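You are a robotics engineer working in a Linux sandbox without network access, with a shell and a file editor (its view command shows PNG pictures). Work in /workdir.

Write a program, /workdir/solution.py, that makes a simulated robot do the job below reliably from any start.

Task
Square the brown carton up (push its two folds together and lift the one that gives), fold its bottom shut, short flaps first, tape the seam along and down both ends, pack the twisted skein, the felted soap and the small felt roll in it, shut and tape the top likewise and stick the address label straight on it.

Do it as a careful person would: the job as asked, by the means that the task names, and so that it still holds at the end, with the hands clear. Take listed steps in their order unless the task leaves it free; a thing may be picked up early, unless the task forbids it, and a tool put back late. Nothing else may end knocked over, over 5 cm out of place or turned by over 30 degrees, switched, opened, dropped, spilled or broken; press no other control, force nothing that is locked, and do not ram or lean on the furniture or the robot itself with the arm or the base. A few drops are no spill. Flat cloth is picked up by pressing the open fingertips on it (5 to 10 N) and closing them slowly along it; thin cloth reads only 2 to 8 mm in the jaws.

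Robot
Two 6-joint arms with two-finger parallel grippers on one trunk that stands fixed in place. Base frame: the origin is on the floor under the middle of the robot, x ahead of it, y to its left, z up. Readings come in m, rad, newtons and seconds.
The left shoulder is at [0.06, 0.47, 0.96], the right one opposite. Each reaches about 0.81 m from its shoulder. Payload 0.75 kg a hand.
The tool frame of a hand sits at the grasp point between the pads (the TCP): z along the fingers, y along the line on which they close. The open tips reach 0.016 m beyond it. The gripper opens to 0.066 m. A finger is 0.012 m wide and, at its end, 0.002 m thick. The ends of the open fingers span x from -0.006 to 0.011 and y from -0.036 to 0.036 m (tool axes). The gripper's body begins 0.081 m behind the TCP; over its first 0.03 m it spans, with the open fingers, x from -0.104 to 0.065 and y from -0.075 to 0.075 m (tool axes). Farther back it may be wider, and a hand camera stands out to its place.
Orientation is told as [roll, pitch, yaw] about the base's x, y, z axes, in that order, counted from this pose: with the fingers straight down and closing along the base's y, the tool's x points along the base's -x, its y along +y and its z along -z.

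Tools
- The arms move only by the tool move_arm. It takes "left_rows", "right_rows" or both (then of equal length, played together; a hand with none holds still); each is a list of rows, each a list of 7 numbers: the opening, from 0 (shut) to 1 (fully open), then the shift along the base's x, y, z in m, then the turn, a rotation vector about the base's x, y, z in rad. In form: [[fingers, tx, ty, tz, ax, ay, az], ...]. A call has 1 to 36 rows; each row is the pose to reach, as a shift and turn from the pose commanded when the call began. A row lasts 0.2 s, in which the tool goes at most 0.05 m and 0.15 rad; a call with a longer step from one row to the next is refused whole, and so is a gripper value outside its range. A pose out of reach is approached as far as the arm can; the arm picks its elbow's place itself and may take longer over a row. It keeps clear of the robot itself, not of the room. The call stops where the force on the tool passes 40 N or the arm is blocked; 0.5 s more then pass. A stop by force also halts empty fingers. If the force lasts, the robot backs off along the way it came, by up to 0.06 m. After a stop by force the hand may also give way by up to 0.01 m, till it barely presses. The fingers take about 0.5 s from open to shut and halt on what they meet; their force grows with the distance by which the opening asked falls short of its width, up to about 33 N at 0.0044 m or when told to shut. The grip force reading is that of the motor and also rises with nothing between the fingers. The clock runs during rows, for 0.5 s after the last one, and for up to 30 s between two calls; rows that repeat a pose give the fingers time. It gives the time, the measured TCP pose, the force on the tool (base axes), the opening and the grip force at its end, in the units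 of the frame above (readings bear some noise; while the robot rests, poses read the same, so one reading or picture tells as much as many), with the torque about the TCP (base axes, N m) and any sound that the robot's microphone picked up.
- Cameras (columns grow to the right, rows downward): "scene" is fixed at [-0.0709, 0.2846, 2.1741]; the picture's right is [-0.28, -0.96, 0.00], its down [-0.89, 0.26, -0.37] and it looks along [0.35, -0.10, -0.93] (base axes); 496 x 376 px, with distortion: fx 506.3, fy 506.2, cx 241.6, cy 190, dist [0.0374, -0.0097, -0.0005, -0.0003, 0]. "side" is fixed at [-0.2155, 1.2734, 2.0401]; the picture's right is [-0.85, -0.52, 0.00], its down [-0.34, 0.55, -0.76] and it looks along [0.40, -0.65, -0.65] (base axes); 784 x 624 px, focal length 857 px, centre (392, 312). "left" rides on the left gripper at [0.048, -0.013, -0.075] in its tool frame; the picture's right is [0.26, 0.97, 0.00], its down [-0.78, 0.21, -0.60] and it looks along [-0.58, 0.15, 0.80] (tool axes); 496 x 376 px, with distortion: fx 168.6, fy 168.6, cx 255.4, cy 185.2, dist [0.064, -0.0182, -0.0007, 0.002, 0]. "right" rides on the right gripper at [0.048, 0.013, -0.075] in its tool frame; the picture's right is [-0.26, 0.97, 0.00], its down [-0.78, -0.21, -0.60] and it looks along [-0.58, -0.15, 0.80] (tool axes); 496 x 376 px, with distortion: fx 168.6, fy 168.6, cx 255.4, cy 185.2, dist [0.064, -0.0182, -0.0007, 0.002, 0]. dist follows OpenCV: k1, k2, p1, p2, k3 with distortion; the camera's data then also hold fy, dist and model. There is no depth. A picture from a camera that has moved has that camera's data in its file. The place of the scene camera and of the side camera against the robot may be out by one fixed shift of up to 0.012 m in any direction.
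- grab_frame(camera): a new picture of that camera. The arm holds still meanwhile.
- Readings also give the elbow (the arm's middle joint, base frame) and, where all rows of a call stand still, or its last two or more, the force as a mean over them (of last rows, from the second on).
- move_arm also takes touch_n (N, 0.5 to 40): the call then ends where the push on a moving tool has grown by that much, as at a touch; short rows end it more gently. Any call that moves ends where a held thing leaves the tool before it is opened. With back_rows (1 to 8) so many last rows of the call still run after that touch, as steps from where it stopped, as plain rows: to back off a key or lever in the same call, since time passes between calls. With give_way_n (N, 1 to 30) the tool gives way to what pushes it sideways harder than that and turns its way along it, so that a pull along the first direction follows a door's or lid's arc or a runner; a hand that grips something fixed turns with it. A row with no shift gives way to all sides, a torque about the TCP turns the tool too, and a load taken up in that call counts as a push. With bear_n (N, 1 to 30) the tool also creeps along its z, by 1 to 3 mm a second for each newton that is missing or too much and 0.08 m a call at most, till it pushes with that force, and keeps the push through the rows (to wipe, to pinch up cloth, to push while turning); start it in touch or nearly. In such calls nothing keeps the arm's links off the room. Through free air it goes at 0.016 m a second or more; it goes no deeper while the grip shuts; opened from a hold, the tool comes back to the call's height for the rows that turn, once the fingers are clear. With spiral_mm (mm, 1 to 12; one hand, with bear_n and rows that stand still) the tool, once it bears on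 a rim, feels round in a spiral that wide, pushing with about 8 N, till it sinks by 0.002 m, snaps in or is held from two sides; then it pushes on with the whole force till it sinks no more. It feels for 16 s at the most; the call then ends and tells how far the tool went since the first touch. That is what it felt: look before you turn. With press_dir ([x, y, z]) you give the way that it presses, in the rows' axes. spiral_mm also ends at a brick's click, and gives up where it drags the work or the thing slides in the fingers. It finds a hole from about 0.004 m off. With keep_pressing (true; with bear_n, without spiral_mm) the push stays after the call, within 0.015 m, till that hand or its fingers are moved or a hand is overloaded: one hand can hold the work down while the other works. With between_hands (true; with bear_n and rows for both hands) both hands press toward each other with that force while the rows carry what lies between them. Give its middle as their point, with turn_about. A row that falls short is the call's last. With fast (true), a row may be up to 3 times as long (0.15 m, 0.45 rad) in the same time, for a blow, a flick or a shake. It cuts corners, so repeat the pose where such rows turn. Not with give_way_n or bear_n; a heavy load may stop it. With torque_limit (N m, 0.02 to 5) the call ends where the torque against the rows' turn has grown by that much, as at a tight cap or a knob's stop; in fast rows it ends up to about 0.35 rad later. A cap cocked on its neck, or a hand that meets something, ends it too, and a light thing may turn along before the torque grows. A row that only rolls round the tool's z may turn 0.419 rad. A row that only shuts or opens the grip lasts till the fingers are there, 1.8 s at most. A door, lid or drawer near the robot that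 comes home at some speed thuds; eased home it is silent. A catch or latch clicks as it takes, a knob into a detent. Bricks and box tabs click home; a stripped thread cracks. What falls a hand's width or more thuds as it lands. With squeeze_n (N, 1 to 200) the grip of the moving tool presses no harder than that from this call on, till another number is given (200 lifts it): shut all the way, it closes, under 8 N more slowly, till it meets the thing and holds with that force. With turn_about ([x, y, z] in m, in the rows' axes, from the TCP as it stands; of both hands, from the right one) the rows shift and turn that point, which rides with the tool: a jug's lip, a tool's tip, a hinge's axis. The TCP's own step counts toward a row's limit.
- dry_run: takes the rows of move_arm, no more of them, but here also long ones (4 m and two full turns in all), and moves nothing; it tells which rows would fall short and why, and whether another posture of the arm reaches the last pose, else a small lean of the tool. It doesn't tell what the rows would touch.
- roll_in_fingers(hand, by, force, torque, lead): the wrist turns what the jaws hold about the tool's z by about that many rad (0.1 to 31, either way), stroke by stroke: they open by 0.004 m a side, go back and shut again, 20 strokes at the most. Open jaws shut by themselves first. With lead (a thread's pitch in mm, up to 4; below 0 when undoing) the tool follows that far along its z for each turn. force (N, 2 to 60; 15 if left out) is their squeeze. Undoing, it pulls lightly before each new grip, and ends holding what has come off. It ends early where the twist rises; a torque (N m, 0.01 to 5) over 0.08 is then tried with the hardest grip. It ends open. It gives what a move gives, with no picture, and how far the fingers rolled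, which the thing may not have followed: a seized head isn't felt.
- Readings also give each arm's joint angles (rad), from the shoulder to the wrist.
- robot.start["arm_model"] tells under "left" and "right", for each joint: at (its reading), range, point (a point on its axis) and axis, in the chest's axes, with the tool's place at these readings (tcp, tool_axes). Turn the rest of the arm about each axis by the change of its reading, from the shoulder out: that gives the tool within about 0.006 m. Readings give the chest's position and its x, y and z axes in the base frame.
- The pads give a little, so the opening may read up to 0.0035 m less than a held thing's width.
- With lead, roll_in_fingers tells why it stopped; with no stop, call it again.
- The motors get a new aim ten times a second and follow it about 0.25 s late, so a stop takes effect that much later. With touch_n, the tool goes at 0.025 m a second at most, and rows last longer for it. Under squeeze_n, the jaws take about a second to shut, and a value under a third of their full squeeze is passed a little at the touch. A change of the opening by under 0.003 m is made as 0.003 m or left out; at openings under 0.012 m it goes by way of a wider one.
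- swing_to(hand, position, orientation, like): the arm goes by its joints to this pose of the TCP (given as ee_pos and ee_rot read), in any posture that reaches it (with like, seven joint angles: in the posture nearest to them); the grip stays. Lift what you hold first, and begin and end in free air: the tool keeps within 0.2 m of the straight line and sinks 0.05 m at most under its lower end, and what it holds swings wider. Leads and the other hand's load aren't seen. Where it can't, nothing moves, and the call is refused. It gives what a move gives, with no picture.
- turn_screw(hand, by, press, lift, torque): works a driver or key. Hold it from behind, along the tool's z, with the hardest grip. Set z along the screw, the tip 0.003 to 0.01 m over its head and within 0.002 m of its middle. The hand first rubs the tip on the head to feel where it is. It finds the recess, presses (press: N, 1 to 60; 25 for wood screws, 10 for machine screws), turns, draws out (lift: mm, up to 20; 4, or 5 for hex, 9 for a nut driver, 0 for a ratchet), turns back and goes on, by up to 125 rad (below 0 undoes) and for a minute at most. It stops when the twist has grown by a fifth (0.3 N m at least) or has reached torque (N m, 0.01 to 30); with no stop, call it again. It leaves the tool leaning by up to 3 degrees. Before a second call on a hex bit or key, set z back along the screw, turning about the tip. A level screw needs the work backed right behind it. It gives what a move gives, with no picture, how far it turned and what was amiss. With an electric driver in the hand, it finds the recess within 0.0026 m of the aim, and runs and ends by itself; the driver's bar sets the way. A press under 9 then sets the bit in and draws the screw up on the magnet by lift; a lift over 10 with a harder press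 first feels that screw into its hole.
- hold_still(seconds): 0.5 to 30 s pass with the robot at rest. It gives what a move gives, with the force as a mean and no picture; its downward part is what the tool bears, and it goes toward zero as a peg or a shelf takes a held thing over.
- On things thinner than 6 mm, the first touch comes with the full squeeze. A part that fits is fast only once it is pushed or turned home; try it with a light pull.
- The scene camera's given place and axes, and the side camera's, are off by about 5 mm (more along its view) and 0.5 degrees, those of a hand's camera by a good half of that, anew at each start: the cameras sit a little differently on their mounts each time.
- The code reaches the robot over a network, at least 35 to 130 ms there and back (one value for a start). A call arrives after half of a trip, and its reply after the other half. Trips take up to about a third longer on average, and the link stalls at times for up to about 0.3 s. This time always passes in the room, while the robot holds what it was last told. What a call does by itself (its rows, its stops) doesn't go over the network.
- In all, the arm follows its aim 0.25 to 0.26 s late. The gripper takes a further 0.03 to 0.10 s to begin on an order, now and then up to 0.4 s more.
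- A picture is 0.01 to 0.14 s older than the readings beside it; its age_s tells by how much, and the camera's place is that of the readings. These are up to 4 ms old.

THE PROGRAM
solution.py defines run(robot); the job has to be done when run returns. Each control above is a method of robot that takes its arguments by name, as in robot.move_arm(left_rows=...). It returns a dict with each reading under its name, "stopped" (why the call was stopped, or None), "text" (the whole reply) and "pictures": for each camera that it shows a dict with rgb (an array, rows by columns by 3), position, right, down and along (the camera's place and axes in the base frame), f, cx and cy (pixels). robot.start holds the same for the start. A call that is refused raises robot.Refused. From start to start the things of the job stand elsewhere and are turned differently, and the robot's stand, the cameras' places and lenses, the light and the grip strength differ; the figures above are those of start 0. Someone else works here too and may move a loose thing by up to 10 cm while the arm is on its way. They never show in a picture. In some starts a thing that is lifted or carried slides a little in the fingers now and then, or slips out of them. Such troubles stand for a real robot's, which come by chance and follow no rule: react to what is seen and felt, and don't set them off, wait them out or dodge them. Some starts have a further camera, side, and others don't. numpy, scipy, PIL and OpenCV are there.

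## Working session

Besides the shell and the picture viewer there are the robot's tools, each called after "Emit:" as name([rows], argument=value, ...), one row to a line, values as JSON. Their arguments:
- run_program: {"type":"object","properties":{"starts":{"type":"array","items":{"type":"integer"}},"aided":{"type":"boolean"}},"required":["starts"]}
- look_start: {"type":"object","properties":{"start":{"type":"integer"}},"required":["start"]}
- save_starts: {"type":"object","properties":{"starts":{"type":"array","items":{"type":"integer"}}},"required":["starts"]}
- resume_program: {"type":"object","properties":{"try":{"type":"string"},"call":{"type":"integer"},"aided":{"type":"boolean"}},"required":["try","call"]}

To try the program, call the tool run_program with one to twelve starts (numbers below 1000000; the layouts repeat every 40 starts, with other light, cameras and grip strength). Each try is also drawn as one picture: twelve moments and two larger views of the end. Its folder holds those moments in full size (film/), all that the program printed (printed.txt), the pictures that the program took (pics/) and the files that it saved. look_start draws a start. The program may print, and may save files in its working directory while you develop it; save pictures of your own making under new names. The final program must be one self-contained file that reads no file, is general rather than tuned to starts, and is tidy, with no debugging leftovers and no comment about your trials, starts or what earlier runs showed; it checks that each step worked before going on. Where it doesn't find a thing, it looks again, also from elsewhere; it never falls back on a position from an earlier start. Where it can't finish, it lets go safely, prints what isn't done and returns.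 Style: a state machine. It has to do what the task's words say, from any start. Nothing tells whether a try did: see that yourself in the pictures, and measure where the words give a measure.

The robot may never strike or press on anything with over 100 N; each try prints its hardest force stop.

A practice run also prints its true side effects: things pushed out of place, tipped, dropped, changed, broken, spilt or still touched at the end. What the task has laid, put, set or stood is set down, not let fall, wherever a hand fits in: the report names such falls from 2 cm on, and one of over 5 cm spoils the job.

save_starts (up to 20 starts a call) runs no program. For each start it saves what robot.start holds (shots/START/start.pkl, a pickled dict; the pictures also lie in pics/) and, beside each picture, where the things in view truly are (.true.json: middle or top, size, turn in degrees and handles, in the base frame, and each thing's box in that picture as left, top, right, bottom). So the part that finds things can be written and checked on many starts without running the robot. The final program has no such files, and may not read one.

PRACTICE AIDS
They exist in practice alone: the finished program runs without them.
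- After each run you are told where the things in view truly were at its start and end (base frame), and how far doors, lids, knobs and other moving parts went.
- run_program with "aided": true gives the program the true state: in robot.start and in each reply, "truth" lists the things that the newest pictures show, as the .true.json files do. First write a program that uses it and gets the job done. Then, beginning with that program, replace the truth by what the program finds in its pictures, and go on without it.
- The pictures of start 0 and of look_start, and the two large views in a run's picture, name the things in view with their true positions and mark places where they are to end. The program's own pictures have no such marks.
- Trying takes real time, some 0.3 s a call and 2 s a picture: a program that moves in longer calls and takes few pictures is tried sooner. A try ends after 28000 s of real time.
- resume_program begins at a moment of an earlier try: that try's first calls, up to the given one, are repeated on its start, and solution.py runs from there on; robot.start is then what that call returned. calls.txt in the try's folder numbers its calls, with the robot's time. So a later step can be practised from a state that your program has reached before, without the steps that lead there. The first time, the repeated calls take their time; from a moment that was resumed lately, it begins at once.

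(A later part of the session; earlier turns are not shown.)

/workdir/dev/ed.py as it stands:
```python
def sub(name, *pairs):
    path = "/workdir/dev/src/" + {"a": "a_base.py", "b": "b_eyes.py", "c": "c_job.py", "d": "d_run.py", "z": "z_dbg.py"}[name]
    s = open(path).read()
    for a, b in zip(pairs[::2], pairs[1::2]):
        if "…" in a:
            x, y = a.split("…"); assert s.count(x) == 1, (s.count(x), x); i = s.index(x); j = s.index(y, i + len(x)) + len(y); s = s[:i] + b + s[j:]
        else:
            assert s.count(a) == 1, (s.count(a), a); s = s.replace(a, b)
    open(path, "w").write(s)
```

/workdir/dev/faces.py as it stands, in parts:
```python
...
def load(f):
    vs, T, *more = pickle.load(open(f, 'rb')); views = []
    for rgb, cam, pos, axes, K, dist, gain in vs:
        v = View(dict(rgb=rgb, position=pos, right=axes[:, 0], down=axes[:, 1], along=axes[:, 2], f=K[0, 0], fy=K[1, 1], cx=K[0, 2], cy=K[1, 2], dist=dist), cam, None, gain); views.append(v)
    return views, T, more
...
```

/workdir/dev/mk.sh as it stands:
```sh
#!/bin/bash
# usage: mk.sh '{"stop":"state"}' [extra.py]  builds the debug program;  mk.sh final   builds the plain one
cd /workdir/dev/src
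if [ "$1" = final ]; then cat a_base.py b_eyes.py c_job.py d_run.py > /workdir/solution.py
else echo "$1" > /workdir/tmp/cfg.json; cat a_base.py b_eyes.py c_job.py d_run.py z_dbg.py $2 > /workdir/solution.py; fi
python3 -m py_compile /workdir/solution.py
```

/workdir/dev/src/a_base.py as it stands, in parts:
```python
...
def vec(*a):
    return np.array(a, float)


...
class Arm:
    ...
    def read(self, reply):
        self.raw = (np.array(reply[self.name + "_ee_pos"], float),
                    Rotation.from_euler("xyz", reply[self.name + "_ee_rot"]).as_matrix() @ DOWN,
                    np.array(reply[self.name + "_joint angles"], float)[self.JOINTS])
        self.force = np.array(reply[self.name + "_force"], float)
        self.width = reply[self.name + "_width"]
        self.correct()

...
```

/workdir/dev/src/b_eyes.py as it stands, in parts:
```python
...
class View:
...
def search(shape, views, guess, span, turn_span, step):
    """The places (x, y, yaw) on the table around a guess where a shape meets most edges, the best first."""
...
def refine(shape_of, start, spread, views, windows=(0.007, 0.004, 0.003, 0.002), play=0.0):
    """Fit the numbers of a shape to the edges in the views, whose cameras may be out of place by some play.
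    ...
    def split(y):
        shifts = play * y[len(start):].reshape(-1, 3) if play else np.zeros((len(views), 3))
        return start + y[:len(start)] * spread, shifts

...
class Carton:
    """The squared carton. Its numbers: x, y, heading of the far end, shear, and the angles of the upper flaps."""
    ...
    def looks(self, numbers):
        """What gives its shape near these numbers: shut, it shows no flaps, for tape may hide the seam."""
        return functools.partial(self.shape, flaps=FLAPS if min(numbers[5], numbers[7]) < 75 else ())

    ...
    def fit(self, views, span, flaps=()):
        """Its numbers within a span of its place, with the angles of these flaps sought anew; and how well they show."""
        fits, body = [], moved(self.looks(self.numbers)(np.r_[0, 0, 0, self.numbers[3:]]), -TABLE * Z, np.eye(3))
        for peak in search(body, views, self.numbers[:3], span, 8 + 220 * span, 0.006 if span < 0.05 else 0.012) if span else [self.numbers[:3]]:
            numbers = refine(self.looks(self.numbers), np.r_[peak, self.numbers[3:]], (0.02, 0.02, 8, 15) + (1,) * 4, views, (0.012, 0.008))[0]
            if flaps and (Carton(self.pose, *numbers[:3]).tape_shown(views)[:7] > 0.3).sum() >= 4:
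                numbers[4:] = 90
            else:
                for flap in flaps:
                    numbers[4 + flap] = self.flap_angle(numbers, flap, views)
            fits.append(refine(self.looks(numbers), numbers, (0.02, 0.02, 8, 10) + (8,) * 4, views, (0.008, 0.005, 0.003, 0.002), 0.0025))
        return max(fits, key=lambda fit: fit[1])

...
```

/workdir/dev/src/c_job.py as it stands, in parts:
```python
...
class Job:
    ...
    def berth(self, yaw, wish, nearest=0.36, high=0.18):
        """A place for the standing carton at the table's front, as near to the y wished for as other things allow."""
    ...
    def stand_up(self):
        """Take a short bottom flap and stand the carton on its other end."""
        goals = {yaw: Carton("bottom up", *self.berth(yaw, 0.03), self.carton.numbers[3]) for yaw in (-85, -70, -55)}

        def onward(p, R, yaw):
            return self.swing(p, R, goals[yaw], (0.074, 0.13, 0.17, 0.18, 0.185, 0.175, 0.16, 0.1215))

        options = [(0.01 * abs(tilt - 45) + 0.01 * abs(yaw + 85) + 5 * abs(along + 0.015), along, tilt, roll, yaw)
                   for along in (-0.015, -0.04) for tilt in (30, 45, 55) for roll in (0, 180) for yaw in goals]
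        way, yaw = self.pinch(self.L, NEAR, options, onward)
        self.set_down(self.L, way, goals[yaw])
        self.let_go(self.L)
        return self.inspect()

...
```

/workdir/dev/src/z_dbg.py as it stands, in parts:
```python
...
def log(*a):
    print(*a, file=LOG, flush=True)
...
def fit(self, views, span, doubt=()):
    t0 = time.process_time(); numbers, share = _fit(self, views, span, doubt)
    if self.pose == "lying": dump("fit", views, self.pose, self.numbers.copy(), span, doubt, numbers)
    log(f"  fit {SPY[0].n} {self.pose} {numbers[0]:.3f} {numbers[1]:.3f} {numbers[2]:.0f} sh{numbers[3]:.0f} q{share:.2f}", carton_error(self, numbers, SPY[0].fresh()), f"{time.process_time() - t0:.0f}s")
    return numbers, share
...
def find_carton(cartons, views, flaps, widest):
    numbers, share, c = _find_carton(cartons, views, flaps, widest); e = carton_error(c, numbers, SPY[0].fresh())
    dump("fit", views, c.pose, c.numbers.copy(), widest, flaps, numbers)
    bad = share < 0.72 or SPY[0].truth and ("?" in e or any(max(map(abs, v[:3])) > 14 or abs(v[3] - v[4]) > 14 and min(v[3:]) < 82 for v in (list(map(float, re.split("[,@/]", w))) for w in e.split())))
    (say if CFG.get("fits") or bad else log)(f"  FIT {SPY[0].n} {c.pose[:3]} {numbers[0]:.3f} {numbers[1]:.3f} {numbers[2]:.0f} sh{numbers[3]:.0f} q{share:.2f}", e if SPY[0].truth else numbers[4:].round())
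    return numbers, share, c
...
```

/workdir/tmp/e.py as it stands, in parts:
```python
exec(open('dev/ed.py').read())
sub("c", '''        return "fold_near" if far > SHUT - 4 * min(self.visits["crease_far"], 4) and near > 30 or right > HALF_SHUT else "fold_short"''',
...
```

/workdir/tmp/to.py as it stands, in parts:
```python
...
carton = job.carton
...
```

```bash
cd /workdir && python3 - <<'E'
exec(open('dev/ed.py').read())
sub("b", '''            numbers = refine(self.looks(self.numbers), np.r_[peak, self.numbers[3:]], (0.02, 0.02, 8, 15) + (1,) * 4, views, (0.012, 0.008))[0]
''', '''            numbers = max((refine(self.looks(self.numbers), np.r_[peak, shear, self.flaps], (0.02, 0.02, 8, 15) + (1,) * 4, views, (0.012, 0.008))
                           for shear in shears), key=lambda fit: fit[1])[0]
''', '''        for peak in search(body, views, self.numbers[:3]''', '''        shears = self.numbers[3] + (vec(0, -14, 14) if span and self.pose == "bottom up" and min(self.flaps) < 45 else vec(0))
        for peak in search(body, views, self.numbers[:3]''')
sub("c", '''Carton("bottom up", *self.berth(yaw, 0.03), self.carton.numbers[3]) for''', '''Carton("bottom up", *self.berth(yaw, 0.03), -20) for''',
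 '''"""Take a short bottom flap and stand the carton on its other end."""''', '''"""Take a short bottom flap and stand the carton on its other end; its weight shears it meanwhile."""''')
E
cat dev/off.py; cat > tmp/ff.py <<'E'
exec(open('/workdir/dev/faces.py').read().split('if __name__')[0])
import glob,re,time
for d in sorted(glob.glob('/workdir/runs/14[03]_*')+glob.glob('/workdir/runs/138_*')):
    m = re.search(r"FIT (\d+) bot", open(d+'/log.txt').read())
    if not m: continue
    views, T, more = load(f"{d}/fit{int(m[1]):03d}.pkl")
    true = next((t['now']-90 for k,t in T.items() if k.endswith('left wall') or k.endswith('right wall')), None)
    out=[]
    for sh in (-3,-20):
        c = Carton(more[0],0,0,0); c.numbers = more[1].copy(); c.numbers[3]=sh
        t=time.time(); n,q,_ = find_carton([c], views, more[3], 0.13); out.append(f"{n[:4].round(3)} q{q:.2f} {time.time()-t:.0f}s")
    print(d[-11:], f"{true:.0f}", *out)
E
python3 tmp/ff.py
```

```text
import sys, pickle, time, glob
sys.path.insert(0, '/workdir/dev')
exec(open('/workdir/dev/src/a_base.py').read()); exec(open('/workdir/dev/src/b_eyes.py').read())
import lay
from PIL import Image
np.set_printoptions(precision=1, suppress=True, linewidth=200)
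class Fake:
    def __init__(self, start): self.start = start
def survey(s):
    start, log = pickle.load(open(f'/workdir/runs/060_start{s}/survey.pkl', 'rb'))
    h = Hands(Fake(start)); e = Eyes(h); views = []
    for cam, r in log:
        a = {'left': h.L, 'right': h.R}.get(cam)
        if a:
            a.read(start); p0, R0, _ = a.raw; c0 = start['pictures'][cam]; c = r['pictures'][cam]
            A = lambda c: np.column_stack([c[k] for k in ("right", "down", "along")])
            R = Rotation.from_matrix(A(c) @ A(c0).T @ R0).as_matrix(); p = c['position'] - R @ R0.T @ (c0['position'] - p0)
            a.raw = p, R, max(a.postures(p, R)[0], key=lambda q: q[4])
        views.append(View(r['pictures'][cam], cam, {'left': h.L, 'right': h.R}.get(cam)))
    truth = {t['name']: t for _, r in log for t in r['truth']}
    return h, e, views, {**lay.things(s), **truth}
def calibrated(s):
    h, e, views, T = survey(s)
    h.L.offset, h.L.shift, h.R.offset, h.R.shift, e.mounts = pickle.load(open(f'/workdir/tmp/cal{s}.pkl', 'rb'))
    for v in views: v.place(e.mounts[v.camera])
    e.balance(views, (*T['brown carton']['centre'][:2], T['brown carton']['yaw']))
    return h, e, views, T
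138_start56 -19 [  0.4   0.  -47.6 -16.6] q0.88 4s [  0.4   0.  -46.7 -18.1] q0.90 4s
138_start81 -24 [  0.4   0.  -47.1 -23.5] q0.89 4s [  0.4   0.  -46.9 -23.5] q0.89 4s
138_start82 -20 [  0.4   0.  -47.8 -19.9] q0.88 4s [  0.4   0.  -48.2 -19.3] q0.89 4s
138_start83 -20 [  0.4   0.  -50.1 -20.3] q0.89 4s [  0.4   0.  -49.8 -20.5] q0.89 4s
140_start80 -13 [  0.4   0.  -47.5 -12.6] q0.89 4s [  0.4   0.  -47.4 -12.6] q0.90 4s
140_start84 -24 [  0.4   0.1 -46.  -23.1] q0.88 4s [  0.4   0.1 -45.7 -24.8] q0.89 4s
140_start85 -17 [  0.4   0.  -43.3 -16.7] q0.89 4s [  0.4   0.  -42.8 -16.9] q0.89 4s
140_start86 -27 [  0.4   0.  -38.2 -26. ] q0.86 7s [  0.4   0.  -38.6 -26.1] q0.86 4s
140_start87 -18 [  0.4   0.  -48.5 -17.8] q0.89 4s [  0.4   0.  -48.5 -17.9] q0.89 4s
140_start88 -14 [  0.4   0.  -48.1 -14.2] q0.87 4s [  0.4   0.  -48.2 -13.4] q0.85 4s
140_start93 -24 [  0.4   0.1 -37.2 -22.7] q0.88 4s [  0.4   0.1 -37.2 -22.7] q0.89 4s
143_start79 -21 [  0.4   0.  -46.  -20.5] q0.89 4s [  0.4   0.  -45.9 -20.8] q0.88 4s
143_start84 -23 [  0.4   0.  -46.  -23.3] q0.90 4s [  0.4   0.  -46.  -23.3] q0.90 4s
143_start89 -20 [  0.4   0.  -47.9 -19.3] q0.89 4s [  0.4   0.  -48.3 -18.8] q0.90 4s
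143_start90 -20 [  0.4   0.  -45.6 -20.9] q0.88 4s [  0.4   0.  -45.2 -20.8] q0.89 4s
143_start91 -26 [  0.4   0.  -36.8 -23.6] q0.82 7s [  0.5   0.  -36.7 -26.6] q0.86 3s
143_start92 -23 [  0.4   0.  -47.5 -22. ] q0.86 4s [  0.4   0.  -46.7 -22.7] q0.88 4s
```

```bash
cd /workdir && dev/mk.sh '{"max":8,"lines":2}' && grep -h "rips" runs/143_start{79,84,90}/log.txt | awk '{printf "%s", $0; if (NR%16==0) print ""}' | cut -c1-420 | head -8; python3 dev/faces.py runs/143_start91/tape*.pkl runs/143_start90/tape*.pkl runs/143_start84/tape*.pkl
```

```text
 rips0 at [141  -1 -35] rips1 at [114   2 -41] rips2 at [103 -11   5] rips2 at [44  2 12] rips7 at [-132    2   -3] rips0 at [-127   -1  -18] rips0 at [-125    0  -13] rips1 at [-125    1  -10] rips0 at [-124    2  -10] rips1 at [-123    0  -29] rips1 at [-120    0  -53] rips0 at [143  -1 -34] rips1 at [114   1 -41] rips2 at [104  -8   8] rips2 at [43  0 12] rips7 at [-133    2   -5]
 rips0 at [-126   -2  -16] rips0 at [-125   -1  -16] rips0 at [-124    1  -14] rips1 at [-123    1  -15] rips1 at [-123    0  -23] rips2 at [-121    0  -52] rips0 at [143   0 -32] rips1 at [115   2 -46] rips2 at [107  -9   4] rips1 at [45 -1 12] rips6 at [-132    2   -4] rips0 at [-130    1  -14] rips0 at [-129   -2  -18] rips1 at [-129    1  -17] rips0 at [-128   -1  -14] rips1 at [-128    1  -25]
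 rips1 at [-125    0  -50] rips0 at [142   0 -35] rips1 at [113   4 -45] rips2 at [107 -12   4] rips2 at [45  0 13] rips7 at [-133    3   -4] rips0 at [-129   -1  -18] rips0 at [-128   -1  -18] rips1 at [-128    2  -11] rips0 at [-125    0  -15] rips1 at [-127    0  -28] rips2 at [-126    0  -52] rips0 at [143   1 -35] rips0 at [116   2 -43] rips1 at [114   1 -44] rips2 at [102  -9   8]
 rips2 at [45  0 13] rips7 at [-131    2   -4] rips0 at [-130    2  -13] rips0 at [-130    1  -17] rips1 at [-127    0  -15] rips0 at [-125    1  -10] rips1 at [-126    0  -28] rips1 at [-124   -2  -52] rips0 at [143   1 -37] rips1 at [114   1 -47] rips2 at [105  -9   5] rips2 at [46 -2 13] rips7 at [-130    3   -5] rips0 at [-129    1  -14] rips0 at [-128   -2  -17] rips1 at [-126   -1  -13]
 rips0 at [-125    0  -12] rips1 at [-126    0  -28] rips1 at [-124    0  -51]
```

View /workdir/tmp/a.png

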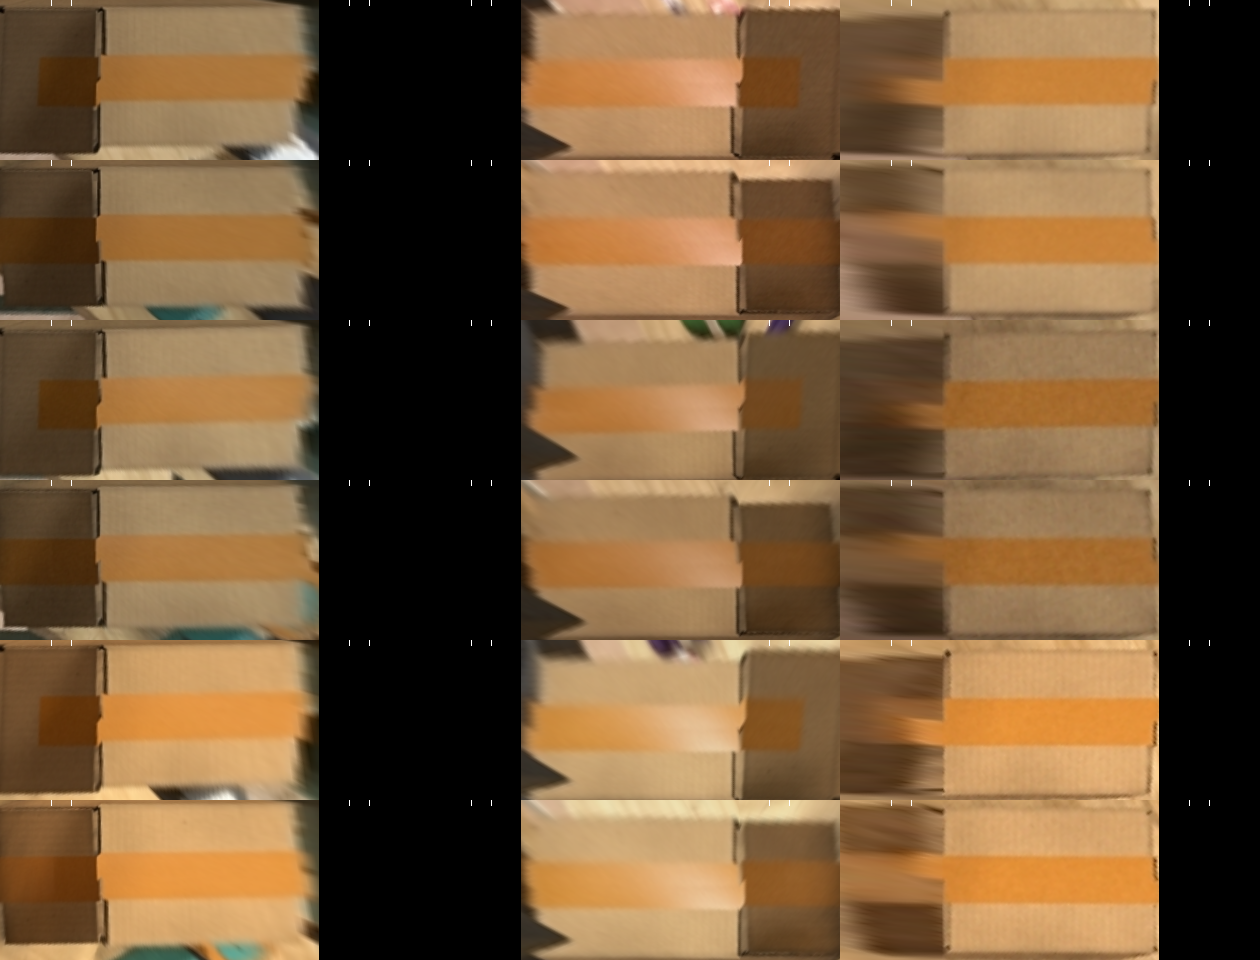

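Emit:
run_program(starts=[94,95,96,97,98,99,100,101,102,103], aided=true)

```text
start 94: the program ran to its end; ended at 907 s after 532 calls; force stops 0; side effects: none; picture: runs/144_start94/film.png
truly, at the start (base frame, m): brown carton middle [0.465, 0.21, 0.742], turned -90.0 degrees; twisted skein middle [0.327, 0.544, 0.758], turned 99.0 degrees; brown carton inside top [0.42, 0.21, 0.813], turned -90.0 degrees; felted soap middle [0.476, 0.488, 0.756], turned 35.0 degrees; small felt roll middle [0.584, 0.46, 0.759], turned 84.0 degrees; address label middle [0.495, -0.31, 0.815], turned -90.0 degrees; brown carton back bottom flap middle [0.379, 0.07, 0.751], turned to 0.0 degrees (shut 90.0, open 0.0); brown carton back wall middle [0.465, 0.07, 0.751], turned to 178.0 degrees (shut 90.0, open 0.0); teal tape gun middle [0.489, -0.144, 0.769], turned 6.0 degrees; brown carton back top flap middle [0.551, 0.07, 0.751], turned to 0.0 degrees (shut 90.0, open 0.0); brown carton front bottom flap middle [0.379, 0.21, 0.742], turned to 0.0 degrees (shut 90.0, open 0.0); brown carton left bottom flap middle [0.383, 0.245, 0.748], turned to 0.0 degrees (shut 90.0, open 0.0); brown carton left wall middle [0.465, 0.245, 0.748], turned to 2.0 degrees (shut 90.0, open 0.0); brown carton front top flap middle [0.551, 0.21, 0.742], turned to 0.0 degrees (shut 90.0, open 0.0); brown carton left top flap middle [0.547, 0.245, 0.748], turned to 0.0 degrees (shut 90.0, open 0.0); label feeder middle [0.521, -0.31, 0.777], turned -90.0 degrees
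truly, at the end (base frame, m): brown carton middle [0.357, -0.004, 0.792], turned 155.0 degrees; twisted skein middle [0.342, 0.033, 0.766], turned 158.0 degrees; brown carton inside top [0.387, 0.062, 0.748], turned 155.0 degrees; felted soap middle [0.379, 0.101, 0.762], turned 154.0 degrees; small felt roll middle [0.35, 0.07, 0.788], turned -22.0 degrees; address label middle [0.367, 0.045, 0.845], turned -116.0 degrees; brown carton front top flap middle [0.372, 0.029, 0.843], turned to 90.3 degrees (shut 90.0, open 0.0); brown carton right top flap middle [0.32, 0.094, 0.839], turned to 90.0 degrees (shut 90.0, open 0.0); brown carton back top flap middle [0.396, 0.097, 0.843], turned to 90.3 degrees (shut 90.0, open 0.0); brown carton left top flap middle [0.448, 0.032, 0.839], turned to 91.0 degrees (shut 90.0, open 0.0); brown carton back wall middle [0.411, 0.13, 0.792], turned to 92.8 degrees (shut 90.0, open 0.0); brown carton right wall middle [0.287, 0.108, 0.792], turned to 87.2 degrees (shut 90.0, open 0.0); brown carton left wall middle [0.481, 0.019, 0.792], turned to 87.2 degrees (shut 90.0, open 0.0); teal tape gun middle [0.492, -0.15, 0.769], turned 9.0 degrees; brown carton front bottom flap middle [0.372, 0.029, 0.742], turned to 90.0 degrees (shut 90.0, open 0.0); brown carton back bottom flap middle [0.396, 0.097, 0.742], turned to 90.0 degrees (shut 90.0, open 0.0)
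truly, parts that move: brown carton back bottom flap turns from 90 (shut) to 0 (open) degrees: 0 at the start, 0 to 90.4 on the way, 90 at the end; brown carton back wall turns from 90 (shut) to 0 (open) degrees: 178 at the start, 45 to 178 on the way, 92.8 at the end; brown carton back top flap turns from 90 (shut) to 0 (open) degrees: 0 at the start, -35.8 to 90.4 on the way, 90.3 at the end; brown carton front bottom flap turns from 90 (shut) to 0 (open) degrees: 0 at the start, -4.7 to 90.6 on the way, 90 at the end; brown carton left bottom flap turns from 90 (shut) to 0 (open) degrees: 0 at the start, -2.1 to 105.6 on the way, 89.7 at the end; brown carton left wall turns from 90 (shut) to 0 (open) degrees: 2 at the start, 2 to 135 on the way, 87.2 at the end; brown carton front top flap turns from 90 (shut) to 0 (open) degrees: 0 at the start, -35.5 to 90.4 on the way, 90.3 at the end; brown carton left top flap turns from 90 (shut) to 0 (open) degrees: 0 at the start, -2.6 to 164.2 on the way, 91 at the end
survey@0 make_room@32 slide@32 inspect_lying@36 make_room@40 slide@40 inspect_lying@46 make_room@50 square@50 inspect_lying@69 stand_up@73 short@87 crease_far@106 near@120 right@143 left@149 take_gun@156 right_gun@164 tape@167 put_gun@204 check_tape@209 tip_over@217 set_upright@231 spread@245 pick@257 stow@267 pick@279 stow@292 pick@306 stow@317 pick@328 gather@334 short@346 crease_far@371 near@384 right@407 left@413 take_gun@420 right_gun@428 tape@431 put_gun@468 check_tape@473 take_label@484 stick_label@498 press_label@519 -> done

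start 95: the program ran to its end; ended at 957 s after 568 calls; force stops 0; side effects: none; picture: runs/144_start95/film.png
truly, at the start (base frame, m): brown carton middle [0.417, -0.014, 0.742], turned -77.0 degrees; twisted skein middle [0.369, 0.144, 0.758], turned -177.0 degrees; brown carton inside top [0.373, -0.024, 0.813], turned -77.0 degrees; felted soap middle [0.397, 0.325, 0.756], turned 8.0 degrees; small felt roll middle [0.281, 0.254, 0.759], turned -122.0 degrees; address label middle [0.38, -0.538, 0.815], turned -120.0 degrees; leaflet middle [0.618, 0.208, 0.887], turned -91.0 degrees; brown carton back bottom flap middle [0.363, -0.17, 0.751], turned to 0.0 degrees (shut 90.0, open 0.0); brown carton front bottom flap middle [0.332, -0.033, 0.742], turned to 0.0 degrees (shut 90.0, open 0.0); brown carton left bottom flap middle [0.329, 0.002, 0.748], turned to 0.0 degrees (shut 90.0, open 0.0); brown carton back wall middle [0.448, -0.151, 0.751], turned to 178.0 degrees (shut 90.0, open 0.0); brown carton left wall middle [0.409, 0.02, 0.748], turned to 2.0 degrees (shut 90.0, open 0.0); brown carton left top flap middle [0.489, 0.038, 0.748], turned to 0.0 degrees (shut 90.0, open 0.0); brown carton back top flap middle [0.532, -0.132, 0.751], turned to 0.0 degrees (shut 90.0, open 0.0); brown carton front top flap middle [0.501, 0.005, 0.742], turned to 0.0 degrees (shut 90.0, open 0.0); bobbin winder plug middle [0.752, 0.26, 0.995], turned 90.0 degrees
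truly, at the end (base frame, m): brown carton middle [0.365, -0.054, 0.792], turned 153.0 degrees; twisted skein middle [0.355, -0.02, 0.766], turned 154.0 degrees; brown carton inside top [0.398, 0.009, 0.748], turned 153.0 degrees; felted soap middle [0.388, 0.049, 0.762], turned 152.0 degrees; small felt roll middle [0.361, 0.018, 0.789], turned -25.0 degrees; address label middle [0.394, -0.012, 0.845], turned 62.0 degrees; brown carton right top flap middle [0.333, 0.045, 0.839], turned to 90.0 degrees (shut 90.0, open 0.0); brown carton front top flap middle [0.382, -0.023, 0.843], turned to 90.3 degrees (shut 90.0, open 0.0); brown carton back top flap middle [0.41, 0.044, 0.843], turned to 90.3 degrees (shut 90.0, open 0.0); brown carton left top flap middle [0.458, -0.023, 0.839], turned to 90.0 degrees (shut 90.0, open 0.0); brown carton back wall middle [0.426, 0.076, 0.792], turned to 92.5 degrees (shut 90.0, open 0.0); brown carton right wall middle [0.301, 0.06, 0.792], turned to 87.5 degrees (shut 90.0, open 0.0); brown carton left wall middle [0.491, -0.038, 0.792], turned to 87.5 degrees (shut 90.0, open 0.0); leaflet middle [0.618, 0.208, 0.887], turned -91.0 degrees; brown carton back bottom flap middle [0.41, 0.044, 0.742], turned to 90.0 degrees (shut 90.0, open 0.0); brown carton front bottom flap middle [0.382, -0.023, 0.742], turned to 90.0 degrees (shut 90.0, open 0.0)
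truly, parts that move: brown carton back bottom flap turns from 90 (shut) to 0 (open) degrees: 0 at the start, 0 to 90.4 on the way, 90 at the end; brown carton front bottom flap turns from 90 (shut) to 0 (open) degrees: 0 at the start, -4.6 to 90.6 on the way, 90 at the end; brown carton left bottom flap turns from 90 (shut) to 0 (open) degrees: 0 at the start, -1.5 to 108.7 on the way, 89.7 at the end; brown carton back wall turns from 90 (shut) to 0 (open) degrees: 178 at the start, 45 to 178 on the way, 92.5 at the end; brown carton left wall turns from 90 (shut) to 0 (open) degrees: 2 at the start, 2 to 135 on the way, 87.5 at the end; brown carton left top flap turns from 90 (shut) to 0 (open) degrees: 0 at the start, -1 to 158.5 on the way, 90 at the end; brown carton back top flap turns from 90 (shut) to 0 (open) degrees: 0 at the start, -35.7 to 90.3 on the way, 90.3 at the end; brown carton front top flap turns from 90 (shut) to 0 (open) degrees: 0 at the start, -35.5 to 90.4 on the way, 90.3 at the end
survey@0 make_room@31 clear@31 make_room@46 slide@46 inspect_lying@52 make_room@56 square@56 inspect_lying@72 make_room@76 square@76 inspect_lying@95 stand_up@99 short@113 crease_far@132 near@146 right@169 left@175 take_gun@182 right_gun@190 tape@195 put_gun@234 check_tape@239 tip_over@247 set_upright@261 spread@275 pick@287 stow@301 pick@313 stow@323 pick@337 stow@347 pick@357 gather@363 short@375 crease_far@400 near@413 right@436 left@442 take_gun@449 right_gun@457 tape@462 put_gun@504 check_tape@509 take_label@521 stick_label@534 press_label@555 -> done

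start 96: the program ran to its end; ended at 898 s after 537 calls; force stops 0; side effects: none; picture: runs/144_start96/film.png
truly, at the start (base frame, m): brown carton middle [0.415, 0.01, 0.742], turned -90.0 degrees; twisted skein middle [0.344, 0.363, 0.758], turned 5.0 degrees; brown carton inside top [0.37, 0.01, 0.813], turned -90.0 degrees; felted soap middle [0.417, 0.185, 0.756], turned -167.0 degrees; small felt roll middle [0.482, 0.31, 0.759], turned 83.0 degrees; address label middle [0.445, -0.51, 0.815], turned -90.0 degrees; brown carton back bottom flap middle [0.329, -0.13, 0.751], turned to 0.0 degrees (shut 90.0, open 0.0); leaflet middle [0.634, 0.22, 0.887], turned -90.0 degrees; brown carton back wall middle [0.415, -0.13, 0.751], turned to 178.0 degrees (shut 90.0, open 0.0); brown carton front bottom flap middle [0.329, 0.01, 0.742], turned to 0.0 degrees (shut 90.0, open 0.0); brown carton right bottom flap middle [0.333, -0.165, 0.744], turned to -0.0 degrees (shut 90.0, open 0.0); brown carton left bottom flap middle [0.333, 0.045, 0.748], turned to 0.0 degrees (shut 90.0, open 0.0); brown carton left wall middle [0.415, 0.045, 0.748], turned to 2.0 degrees (shut 90.0, open 0.0); brown carton right wall middle [0.415, -0.165, 0.744], turned to 2.0 degrees (shut 90.0, open 0.0); brown carton left top flap middle [0.497, 0.045, 0.748], turned to 0.0 degrees (shut 90.0, open 0.0); brown carton back top flap middle [0.501, -0.13, 0.751], turned to 0.0 degrees (shut 90.0, open 0.0)
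truly, at the end (base frame, m): brown carton middle [0.354, -0.053, 0.792], turned 155.0 degrees; twisted skein middle [0.34, -0.018, 0.766], turned 157.0 degrees; brown carton inside top [0.384, 0.011, 0.748], turned 155.0 degrees; felted soap middle [0.375, 0.05, 0.762], turned -26.0 degrees; small felt roll middle [0.35, 0.018, 0.788], turned 157.0 degrees; address label middle [0.372, -0.009, 0.845], turned -115.0 degrees; brown carton front top flap middle [0.369, -0.021, 0.843], turned to 90.3 degrees (shut 90.0, open 0.0); brown carton right top flap middle [0.318, 0.044, 0.839], turned to 90.0 degrees (shut 90.0, open 0.0); brown carton back top flap middle [0.394, 0.047, 0.843], turned to 90.3 degrees (shut 90.0, open 0.0); brown carton left top flap middle [0.446, -0.019, 0.839], turned to 90.0 degrees (shut 90.0, open 0.0); brown carton back wall middle [0.41, 0.079, 0.792], turned to 92.5 degrees (shut 90.0, open 0.0); brown carton right wall middle [0.285, 0.058, 0.792], turned to 87.5 degrees (shut 90.0, open 0.0); brown carton left wall middle [0.478, -0.033, 0.792], turned to 87.5 degrees (shut 90.0, open 0.0); brown carton right bottom flap middle [0.318, 0.044, 0.745], turned to 89.7 degrees (shut 90.0, open 0.0); brown carton front bottom flap middle [0.369, -0.021, 0.742], turned to 90.0 degrees (shut 90.0, open 0.0); brown carton back bottom flap middle [0.394, 0.047, 0.742], turned to 90.0 degrees (shut 90.0, open 0.0)
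truly, parts that move: brown carton back bottom flap turns from 90 (shut) to 0 (open) degrees: 0 at the start, -0.4 to 90.3 on the way, 90 at the end; brown carton back wall turns from 90 (shut) to 0 (open) degrees: 178 at the start, 45 to 178 on the way, 92.5 at the end; brown carton front bottom flap turns from 90 (shut) to 0 (open) degrees: 0 at the start, -4.7 to 90.5 on the way, 90 at the end; brown carton right bottom flap turns from 90 (shut) to 0 (open) degrees: -0 at the start, -0 to 160.7 on the way, 89.7 at the end; brown carton left bottom flap turns from 90 (shut) to 0 (open) degrees: 0 at the start, -1.7 to 106.2 on the way, 89.7 at the end; brown carton left wall turns from 90 (shut) to 0 (open) degrees: 2 at the start, 2 to 135 on the way, 87.5 at the end; brown carton right wall turns from 90 (shut) to 0 (open) degrees: 2 at the start, 2 to 135 on the way, 87.5 at the end; brown carton left top flap turns from 90 (shut) to 0 (open) degrees: 0 at the start, -0.8 to 155.3 on the way, 90 at the end
survey@0 make_room@31 clear@31 make_room@43 slide@43 inspect_lying@50 make_room@54 square@54 inspect_lying@73 stand_up@77 short@91 crease_far@110 near@124 right@147 left@153 take_gun@160 right_gun@168 tape@172 put_gun@211 check_tape@216 tip_over@224 set_upright@238 spread@252 pick@264 stow@274 pick@287 stow@297 pick@311 stow@321 pick@331 gather@337 short@349 crease_far@374 near@387 right@410 left@416 take_gun@423 right_gun@431 tape@434 put_gun@473 check_tape@478 take_label@489 stick_label@502 press_label@524 -> done

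start 97: the program ran to its end; ended at 945 s after 537 calls; force stops 0; side effects: none; picture: runs/144_start97/film.png
truly, at the start (base frame, m): brown carton middle [0.385, 0.048, 0.742], turned -78.0 degrees; twisted skein middle [0.339, 0.263, 0.758], turned -110.0 degrees; brown carton inside top [0.341, 0.039, 0.813], turned -78.0 degrees; felted soap middle [0.451, 0.317, 0.756], turned 96.0 degrees; small felt roll middle [0.52, 0.324, 0.759], turned -91.0 degrees; address label middle [0.587, -0.532, 0.815], turned -105.0 degrees; brown carton back bottom flap middle [0.329, -0.106, 0.751], turned to 0.0 degrees (shut 90.0, open 0.0); brown carton back wall middle [0.413, -0.088, 0.751], turned to 178.0 degrees (shut 90.0, open 0.0); brown carton front bottom flap middle [0.3, 0.031, 0.742], turned to 0.0 degrees (shut 90.0, open 0.0); brown carton back top flap middle [0.498, -0.071, 0.751], turned to 0.0 degrees (shut 90.0, open 0.0); brown carton left bottom flap middle [0.297, 0.066, 0.748], turned to 0.0 degrees (shut 90.0, open 0.0); brown carton left wall middle [0.378, 0.083, 0.748], turned to 2.0 degrees (shut 90.0, open 0.0); leaflet middle [0.662, 0.243, 0.887], turned -96.0 degrees; brown carton front top flap middle [0.469, 0.066, 0.742], turned to 0.0 degrees (shut 90.0, open 0.0); brown carton left top flap middle [0.458, 0.1, 0.748], turned to 0.0 degrees (shut 90.0, open 0.0); teal tape gun middle [0.494, -0.35, 0.769], turned 14.0 degrees
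truly, at the end (base frame, m): brown carton middle [0.351, -0.053, 0.792], turned 153.0 degrees; twisted skein middle [0.336, -0.018, 0.766], turned -28.0 degrees; brown carton inside top [0.384, 0.01, 0.748], turned 153.0 degrees; felted soap middle [0.373, 0.051, 0.762], turned 152.0 degrees; small felt roll middle [0.349, 0.017, 0.788], turned -26.0 degrees; address label middle [0.374, -0.007, 0.845], turned -119.0 degrees; brown carton front top flap middle [0.367, -0.022, 0.843], turned to 90.3 degrees (shut 90.0, open 0.0); brown carton right top flap middle [0.318, 0.046, 0.839], turned to 90.0 degrees (shut 90.0, open 0.0); brown carton back top flap middle [0.395, 0.045, 0.843], turned to 90.3 degrees (shut 90.0, open 0.0); brown carton left top flap middle [0.443, -0.022, 0.839], turned to 90.0 degrees (shut 90.0, open 0.0); brown carton right wall middle [0.286, 0.061, 0.792], turned to 87.2 degrees (shut 90.0, open 0.0); brown carton back wall middle [0.411, 0.077, 0.792], turned to 92.8 degrees (shut 90.0, open 0.0); brown carton left wall middle [0.476, -0.037, 0.792], turned to 87.2 degrees (shut 90.0, open 0.0); brown carton front bottom flap middle [0.367, -0.022, 0.742], turned to 90.0 degrees (shut 90.0, open 0.0); brown carton back bottom flap middle [0.395, 0.045, 0.742], turned to 90.0 degrees (shut 90.0, open 0.0); brown carton left bottom flap middle [0.443, -0.022, 0.745], turned to 89.7 degrees (shut 90.0, open 0.0)
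truly, parts that move: brown carton back bottom flap turns from 90 (shut) to 0 (open) degrees: 0 at the start, 0 to 90.4 on the way, 90 at the end; brown carton back wall turns from 90 (shut) to 0 (open) degrees: 178 at the start, 45 to 178 on the way, 92.8 at the end; brown carton front bottom flap turns from 90 (shut) to 0 (open) degrees: 0 at the start, -4.6 to 90.6 on the way, 90 at the end; brown carton back top flap turns from 90 (shut) to 0 (open) degrees: 0 at the start, -35.7 to 90.4 on the way, 90.3 at the end; brown carton left bottom flap turns from 90 (shut) to 0 (open) degrees: 0 at the start, -1.9 to 107.3 on the way, 89.7 at the end; brown carton left wall turns from 90 (shut) to 0 (open) degrees: 2 at the start, 2 to 135 on the way, 87.2 at the end; brown carton front top flap turns from 90 (shut) to 0 (open) degrees: 0 at the start, -37 to 90.4 on the way, 90.3 at the end; brown carton left top flap turns from 90 (shut) to 0 (open) degrees: 0 at the start, -2.8 to 159.9 on the way, 90 at the end
survey@0 make_room@31 slide@31 inspect_lying@38 make_room@42 square@42 inspect_lying@61 stand_up@65 short@79 crease_far@98 near@113 right@136 left@142 take_gun@149 right_gun@158 tape@164 put_gun@201 check_tape@207 tip_over@216 set_upright@230 spread@244 pick@256 stow@266 pick@278 stow@288 pick@301 stow@311 pick@322 gather@328 short@340 crease_far@365 near@379 right@402 left@408 take_gun@415 right_gun@427 tape@433 put_gun@472 check_tape@478 take_label@490 stick_label@504 press_label@524 -> done

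start 98: the program ran to its end; ended at 895 s after 525 calls; force stops 0; side effects: none; picture: runs/144_start98/film.png
truly, at the start (base frame, m): brown carton middle [0.415, 0.21, 0.742], turned -90.0 degrees; twisted skein middle [0.439, 0.539, 0.758], turned -73.0 degrees; brown carton inside top [0.37, 0.21, 0.813], turned -90.0 degrees; felted soap middle [0.31, 0.352, 0.756], turned 169.0 degrees; small felt roll middle [0.531, 0.409, 0.759], turned -85.0 degrees; address label middle [0.445, -0.31, 0.815], turned -90.0 degrees; brown carton back bottom flap middle [0.329, 0.07, 0.751], turned to 0.0 degrees (shut 90.0, open 0.0); brown carton back wall middle [0.415, 0.07, 0.751], turned to 178.0 degrees (shut 90.0, open 0.0); leaflet middle [0.634, 0.42, 0.887], turned -90.0 degrees; brown carton front bottom flap middle [0.329, 0.21, 0.742], turned to 0.0 degrees (shut 90.0, open 0.0); brown carton left bottom flap middle [0.333, 0.245, 0.748], turned to 0.0 degrees (shut 90.0, open 0.0); brown carton left wall middle [0.415, 0.245, 0.748], turned to 2.0 degrees (shut 90.0, open 0.0); brown carton back top flap middle [0.501, 0.07, 0.751], turned to 0.0 degrees (shut 90.0, open 0.0); brown carton left top flap middle [0.497, 0.245, 0.748], turned to 0.0 degrees (shut 90.0, open 0.0); teal tape gun middle [0.439, -0.144, 0.769], turned 6.0 degrees; brown carton front top flap middle [0.501, 0.21, 0.742], turned to 0.0 degrees (shut 90.0, open 0.0)
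truly, at the end (base frame, m): brown carton middle [0.358, 0.009, 0.792], turned 154.0 degrees; twisted skein middle [0.343, 0.039, 0.766], turned -26.0 degrees; brown carton inside top [0.389, 0.074, 0.748], turned 154.0 degrees; felted soap middle [0.384, 0.112, 0.762], turned -26.0 degrees; small felt roll middle [0.357, 0.077, 0.78], turned -25.0 degrees; address label middle [0.379, 0.057, 0.845], turned -117.0 degrees; brown carton front top flap middle [0.373, 0.041, 0.843], turned to 90.2 degrees (shut 90.0, open 0.0); brown carton right top flap middle [0.323, 0.107, 0.839], turned to 90.0 degrees (shut 90.0, open 0.0); brown carton back top flap middle [0.399, 0.109, 0.843], turned to 90.3 degrees (shut 90.0, open 0.0); brown carton left top flap middle [0.45, 0.043, 0.839], turned to 90.0 degrees (shut 90.0, open 0.0); brown carton back wall middle [0.414, 0.141, 0.792], turned to 92.8 degrees (shut 90.0, open 0.0); brown carton right wall middle [0.29, 0.121, 0.792], turned to 87.2 degrees (shut 90.0, open 0.0); teal tape gun middle [0.437, -0.15, 0.769], turned 8.0 degrees; brown carton left wall middle [0.483, 0.029, 0.792], turned to 87.2 degrees (shut 90.0, open 0.0); brown carton front bottom flap middle [0.373, 0.041, 0.742], turned to 90.0 degrees (shut 90.0, open 0.0); brown carton back bottom flap middle [0.399, 0.109, 0.742], turned to 90.0 degrees (shut 90.0, open 0.0)
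truly, parts that move: brown carton back bottom flap turns from 90 (shut) to 0 (open) degrees: 0 at the start, -0.5 to 90.3 on the way, 90 at the end; brown carton back wall turns from 90 (shut) to 0 (open) degrees: 178 at the start, 45 to 178 on the way, 92.8 at the end; brown carton front bottom flap turns from 90 (shut) to 0 (open) degrees: 0 at the start, -4.8 to 90.5 on the way, 90 at the end; brown carton left bottom flap turns from 90 (shut) to 0 (open) degrees: 0 at the start, -1.5 to 105.4 on the way, 89.7 at the end; brown carton left wall turns from 90 (shut) to 0 (open) degrees: 2 at the start, 2 to 135 on the way, 87.2 at the end; brown carton back top flap turns from 90 (shut) to 0 (open) degrees: 0 at the start, -34.6 to 90.3 on the way, 90.3 at the end; brown carton left top flap turns from 90 (shut) to 0 (open) degrees: 0 at the start, -0.4 to 157 on the way, 90 at the end; brown carton front top flap turns from 90 (shut) to 0 (open) degrees: 0 at the start, -36.3 to 90.4 on the way, 90.2 at the end
survey@0 make_room@32 slide@32 inspect_lying@38 make_room@42 square@42 inspect_lying@61 stand_up@65 short@79 crease_far@98 near@110 right@133 left@139 take_gun@146 right_gun@154 tape@157 put_gun@194 check_tape@199 tip_over@207 set_upright@221 spread@235 pick@247 stow@258 pick@270 stow@280 pick@294 stow@307 pick@318 gather@324 short@336 crease_far@361 near@375 right@398 left@404 take_gun@411 right_gun@419 tape@422 put_gun@462 check_tape@467 take_label@479 stick_label@492 press_label@512 -> done

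start 99: the program ran to its end; ended at 947 s after 537 calls; force stops 0; side effects: none; picture: runs/144_start99/film.png
truly, at the start (base frame, m): brown carton middle [0.456, 0.031, 0.742], turned -105.0 degrees; twisted skein middle [0.348, 0.301, 0.758], turned -75.0 degrees; brown carton inside top [0.413, 0.042, 0.813], turned -105.0 degrees; felted soap middle [0.514, 0.214, 0.756], turned -52.0 degrees; small felt roll middle [0.524, 0.399, 0.759], turned 176.0 degrees; address label middle [0.539, -0.529, 0.815], turned -100.0 degrees; brown carton back bottom flap middle [0.337, -0.082, 0.751], turned to 0.0 degrees (shut 90.0, open 0.0); brown carton back wall middle [0.421, -0.104, 0.751], turned to 178.0 degrees (shut 90.0, open 0.0); brown carton front bottom flap middle [0.373, 0.053, 0.742], turned to 0.0 degrees (shut 90.0, open 0.0); brown carton back top flap middle [0.504, -0.126, 0.751], turned to 0.0 degrees (shut 90.0, open 0.0); brown carton left bottom flap middle [0.386, 0.086, 0.748], turned to 0.0 degrees (shut 90.0, open 0.0); brown carton left wall middle [0.465, 0.065, 0.748], turned to 2.0 degrees (shut 90.0, open 0.0); leaflet middle [0.677, 0.23, 0.887], turned -91.0 degrees; brown carton front top flap middle [0.54, 0.009, 0.742], turned to 0.0 degrees (shut 90.0, open 0.0); brown carton left top flap middle [0.545, 0.044, 0.748], turned to 0.0 degrees (shut 90.0, open 0.0); teal tape gun middle [0.49, -0.312, 0.769], turned 4.0 degrees
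truly, at the end (base frame, m): brown carton middle [0.362, -0.049, 0.792], turned 152.0 degrees; brown carton inside top [0.396, 0.014, 0.748], turned 152.0 degrees; felted soap middle [0.388, 0.05, 0.762], turned -29.0 degrees; small felt roll middle [0.357, 0.024, 0.79], turned 154.0 degrees; address label middle [0.385, -0.005, 0.845], turned -118.0 degrees; brown carton front top flap middle [0.379, -0.018, 0.843], turned to 90.3 degrees (shut 90.0, open 0.0); brown carton right top flap middle [0.331, 0.05, 0.839], turned to 90.0 degrees (shut 90.0, open 0.0); brown carton back top flap middle [0.408, 0.049, 0.843], turned to 90.3 degrees (shut 90.0, open 0.0); brown carton left top flap middle [0.455, -0.019, 0.839], turned to 90.0 degrees (shut 90.0, open 0.0); brown carton right wall middle [0.299, 0.066, 0.792], turned to 87.5 degrees (shut 90.0, open 0.0); brown carton back wall middle [0.424, 0.08, 0.792], turned to 92.5 degrees (shut 90.0, open 0.0); brown carton left wall middle [0.487, -0.035, 0.792], turned to 87.5 degrees (shut 90.0, open 0.0); brown carton front bottom flap middle [0.379, -0.018, 0.742], turned to 90.0 degrees (shut 90.0, open 0.0); brown carton back bottom flap middle [0.408, 0.049, 0.742], turned to 90.0 degrees (shut 90.0, open 0.0); brown carton left bottom flap middle [0.455, -0.019, 0.745], turned to 89.7 degrees (shut 90.0, open 0.0); teal tape gun middle [0.492, -0.319, 0.769], turned 6.0 degrees
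truly, parts that move: brown carton back bottom flap turns from 90 (shut) to 0 (open) degrees: 0 at the start, -0.4 to 90.4 on the way, 90 at the end; brown carton back wall turns from 90 (shut) to 0 (open) degrees: 178 at the start, 45 to 178 on the way, 92.5 at the end; brown carton front bottom flap turns from 90 (shut) to 0 (open) degrees: 0 at the start, -5.3 to 90.7 on the way, 90 at the end; brown carton back top flap turns from 90 (shut) to 0 (open) degrees: 0 at the start, -36.2 to 90.3 on the way, 90.3 at the end; brown carton left bottom flap turns from 90 (shut) to 0 (open) degrees: 0 at the start, -2.2 to 106.1 on the way, 89.7 at the end; brown carton left wall turns from 90 (shut) to 0 (open) degrees: 2 at the start, 2 to 135 on the way, 87.5 at the end; brown carton front top flap turns from 90 (shut) to 0 (open) degrees: 0 at the start, -36.4 to 90.4 on the way, 90.3 at the end; brown carton left top flap turns from 90 (shut) to 0 (open) degrees: 0 at the start, -1.8 to 159.5 on the way, 90 at the end
survey@0 make_room@31 clear@31 make_room@46 slide@46 inspect_lying@53 make_room@57 square@57 inspect_lying@76 stand_up@80 short@94 crease_far@113 near@126 right@149 left@155 take_gun@162 right_gun@170 tape@174 put_gun@213 check_tape@218 tip_over@226 set_upright@240 spread@254 pick@266 stow@276 pick@288 stow@300 pick@313 stow@324 pick@333 gather@339 short@351 crease_far@376 near@389 right@412 left@418 take_gun@425 right_gun@433 tape@437 put_gun@476 check_tape@481 take_label@492 stick_label@506 press_label@524 -> done

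start 100: the program ran to its end; ended at 873 s after 513 calls; force stops 0; side effects: none; picture: runs/144_start100/film.png
truly, at the start (base frame, m): brown carton middle [0.403, 0.141, 0.742], turned -80.0 degrees; twisted skein middle [0.425, 0.315, 0.758], turned 170.0 degrees; brown carton inside top [0.359, 0.134, 0.813], turned -80.0 degrees; felted soap middle [0.439, 0.415, 0.756], turned 77.0 degrees; small felt roll middle [0.551, 0.405, 0.759], turned -90.0 degrees; address label middle [0.406, -0.417, 0.815], turned -109.0 degrees; brown carton back bottom flap middle [0.341, -0.011, 0.751], turned to 0.0 degrees (shut 90.0, open 0.0); brown carton front bottom flap middle [0.318, 0.127, 0.742], turned to 0.0 degrees (shut 90.0, open 0.0); brown carton back wall middle [0.426, 0.003, 0.751], turned to 178.0 degrees (shut 90.0, open 0.0); brown carton left bottom flap middle [0.316, 0.162, 0.748], turned to 0.0 degrees (shut 90.0, open 0.0); brown carton left wall middle [0.397, 0.176, 0.748], turned to 2.0 degrees (shut 90.0, open 0.0); brown carton back top flap middle [0.511, 0.018, 0.751], turned to 0.0 degrees (shut 90.0, open 0.0); brown carton front top flap middle [0.488, 0.156, 0.742], turned to 0.0 degrees (shut 90.0, open 0.0); brown carton left top flap middle [0.478, 0.19, 0.748], turned to 0.0 degrees (shut 90.0, open 0.0); leaflet middle [0.661, 0.308, 0.887], turned -86.0 degrees; teal tape gun middle [0.504, -0.255, 0.769], turned -3.0 degrees
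truly, at the end (base frame, m): brown carton middle [0.358, -0.048, 0.792], turned 157.0 degrees; twisted skein middle [0.346, -0.016, 0.766], turned 160.0 degrees; brown carton inside top [0.386, 0.018, 0.748], turned 157.0 degrees; felted soap middle [0.378, 0.056, 0.762], turned 155.0 degrees; small felt roll middle [0.352, 0.022, 0.787], turned -21.0 degrees; address label middle [0.377, -0.002, 0.845], turned -114.0 degrees; brown carton front top flap middle [0.372, -0.015, 0.843], turned to 90.3 degrees (shut 90.0, open 0.0); brown carton right top flap middle [0.319, 0.048, 0.839], turned to 90.0 degrees (shut 90.0, open 0.0); brown carton back top flap middle [0.396, 0.054, 0.843], turned to 90.3 degrees (shut 90.0, open 0.0); brown carton left top flap middle [0.449, -0.01, 0.839], turned to 90.0 degrees (shut 90.0, open 0.0); brown carton back wall middle [0.41, 0.086, 0.792], turned to 92.2 degrees (shut 90.0, open 0.0); brown carton right wall middle [0.286, 0.061, 0.792], turned to 87.8 degrees (shut 90.0, open 0.0); brown carton left wall middle [0.482, -0.022, 0.792], turned to 87.8 degrees (shut 90.0, open 0.0); brown carton front bottom flap middle [0.372, -0.015, 0.742], turned to 90.0 degrees (shut 90.0, open 0.0); brown carton back bottom flap middle [0.396, 0.054, 0.742], turned to 90.0 degrees (shut 90.0, open 0.0); teal tape gun middle [0.506, -0.261, 0.769], turned -4.0 degrees
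truly, parts that move: brown carton back bottom flap turns from 90 (shut) to 0 (open) degrees: 0 at the start, -1.1 to 90.4 on the way, 90 at the end; brown carton front bottom flap turns from 90 (shut) to 0 (open) degrees: 0 at the start, -4.8 to 90.7 on the way, 90 at the end; brown carton back wall turns from 90 (shut) to 0 (open) degrees: 178 at the start, 45 to 178 on the way, 92.2 at the end; brown carton left bottom flap turns from 90 (shut) to 0 (open) degrees: 0 at the start, -2.2 to 104.9 on the way, 89.7 at the end; brown carton left wall turns from 90 (shut) to 0 (open) degrees: 2 at the start, 2 to 135 on the way, 87.8 at the end; brown carton back top flap turns from 90 (shut) to 0 (open) degrees: 0 at the start, -35.2 to 90.3 on the way, 90.3 at the end; brown carton front top flap turns from 90 (shut) to 0 (open) degrees: 0 at the start, -36.7 to 90.4 on the way, 90.3 at the end; brown carton left top flap turns from 90 (shut) to 0 (open) degrees: 0 at the start, -2.1 to 159.3 on the way, 90 at the end
survey@0 make_room@31 square@31 inspect_lying@50 stand_up@54 short@68 crease_far@87 near@100 right@123 left@129 take_gun@136 right_gun@144 tape@149 put_gun@186 check_tape@191 tip_over@199 set_upright@213 spread@227 pick@239 stow@250 pick@262 stow@275 pick@288 stow@298 pick@309 gather@315 short@327 crease_far@352 near@365 right@388 left@394 take_gun@401 right_gun@409 tape@414 put_gun@453 check_tape@458 take_label@469 stick_label@482 press_label@500 -> done

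start 101: the program ran to its end; ended at 924 s after 546 calls; force stops 0; side effects: none; picture: runs/144_start101/film.png
truly, at the start (base frame, m): brown carton middle [0.483, 0.067, 0.742], turned -98.0 degrees; twisted skein middle [0.428, 0.463, 0.758], turned -109.0 degrees; brown carton inside top [0.439, 0.073, 0.813], turned -98.0 degrees; felted soap middle [0.462, 0.315, 0.756], turned -43.0 degrees; small felt roll middle [0.585, 0.367, 0.759], turned 101.0 degrees; address label middle [0.571, -0.427, 0.815], turned -76.0 degrees; brown carton back bottom flap middle [0.378, -0.06, 0.751], turned to 0.0 degrees (shut 90.0, open 0.0); brown carton back wall middle [0.464, -0.072, 0.751], turned to 178.0 degrees (shut 90.0, open 0.0); brown carton front bottom flap middle [0.397, 0.079, 0.742], turned to 0.0 degrees (shut 90.0, open 0.0); leaflet middle [0.734, 0.32, 0.887], turned -90.0 degrees; brown carton left bottom flap middle [0.406, 0.113, 0.748], turned to 0.0 degrees (shut 90.0, open 0.0); brown carton left wall middle [0.487, 0.102, 0.748], turned to 2.0 degrees (shut 90.0, open 0.0); brown carton back top flap middle [0.549, -0.083, 0.751], turned to 0.0 degrees (shut 90.0, open 0.0); brown carton front top flap middle [0.568, 0.055, 0.742], turned to 0.0 degrees (shut 90.0, open 0.0); brown carton left top flap middle [0.569, 0.091, 0.748], turned to 0.0 degrees (shut 90.0, open 0.0); teal tape gun middle [0.603, -0.22, 0.769], turned 20.0 degrees
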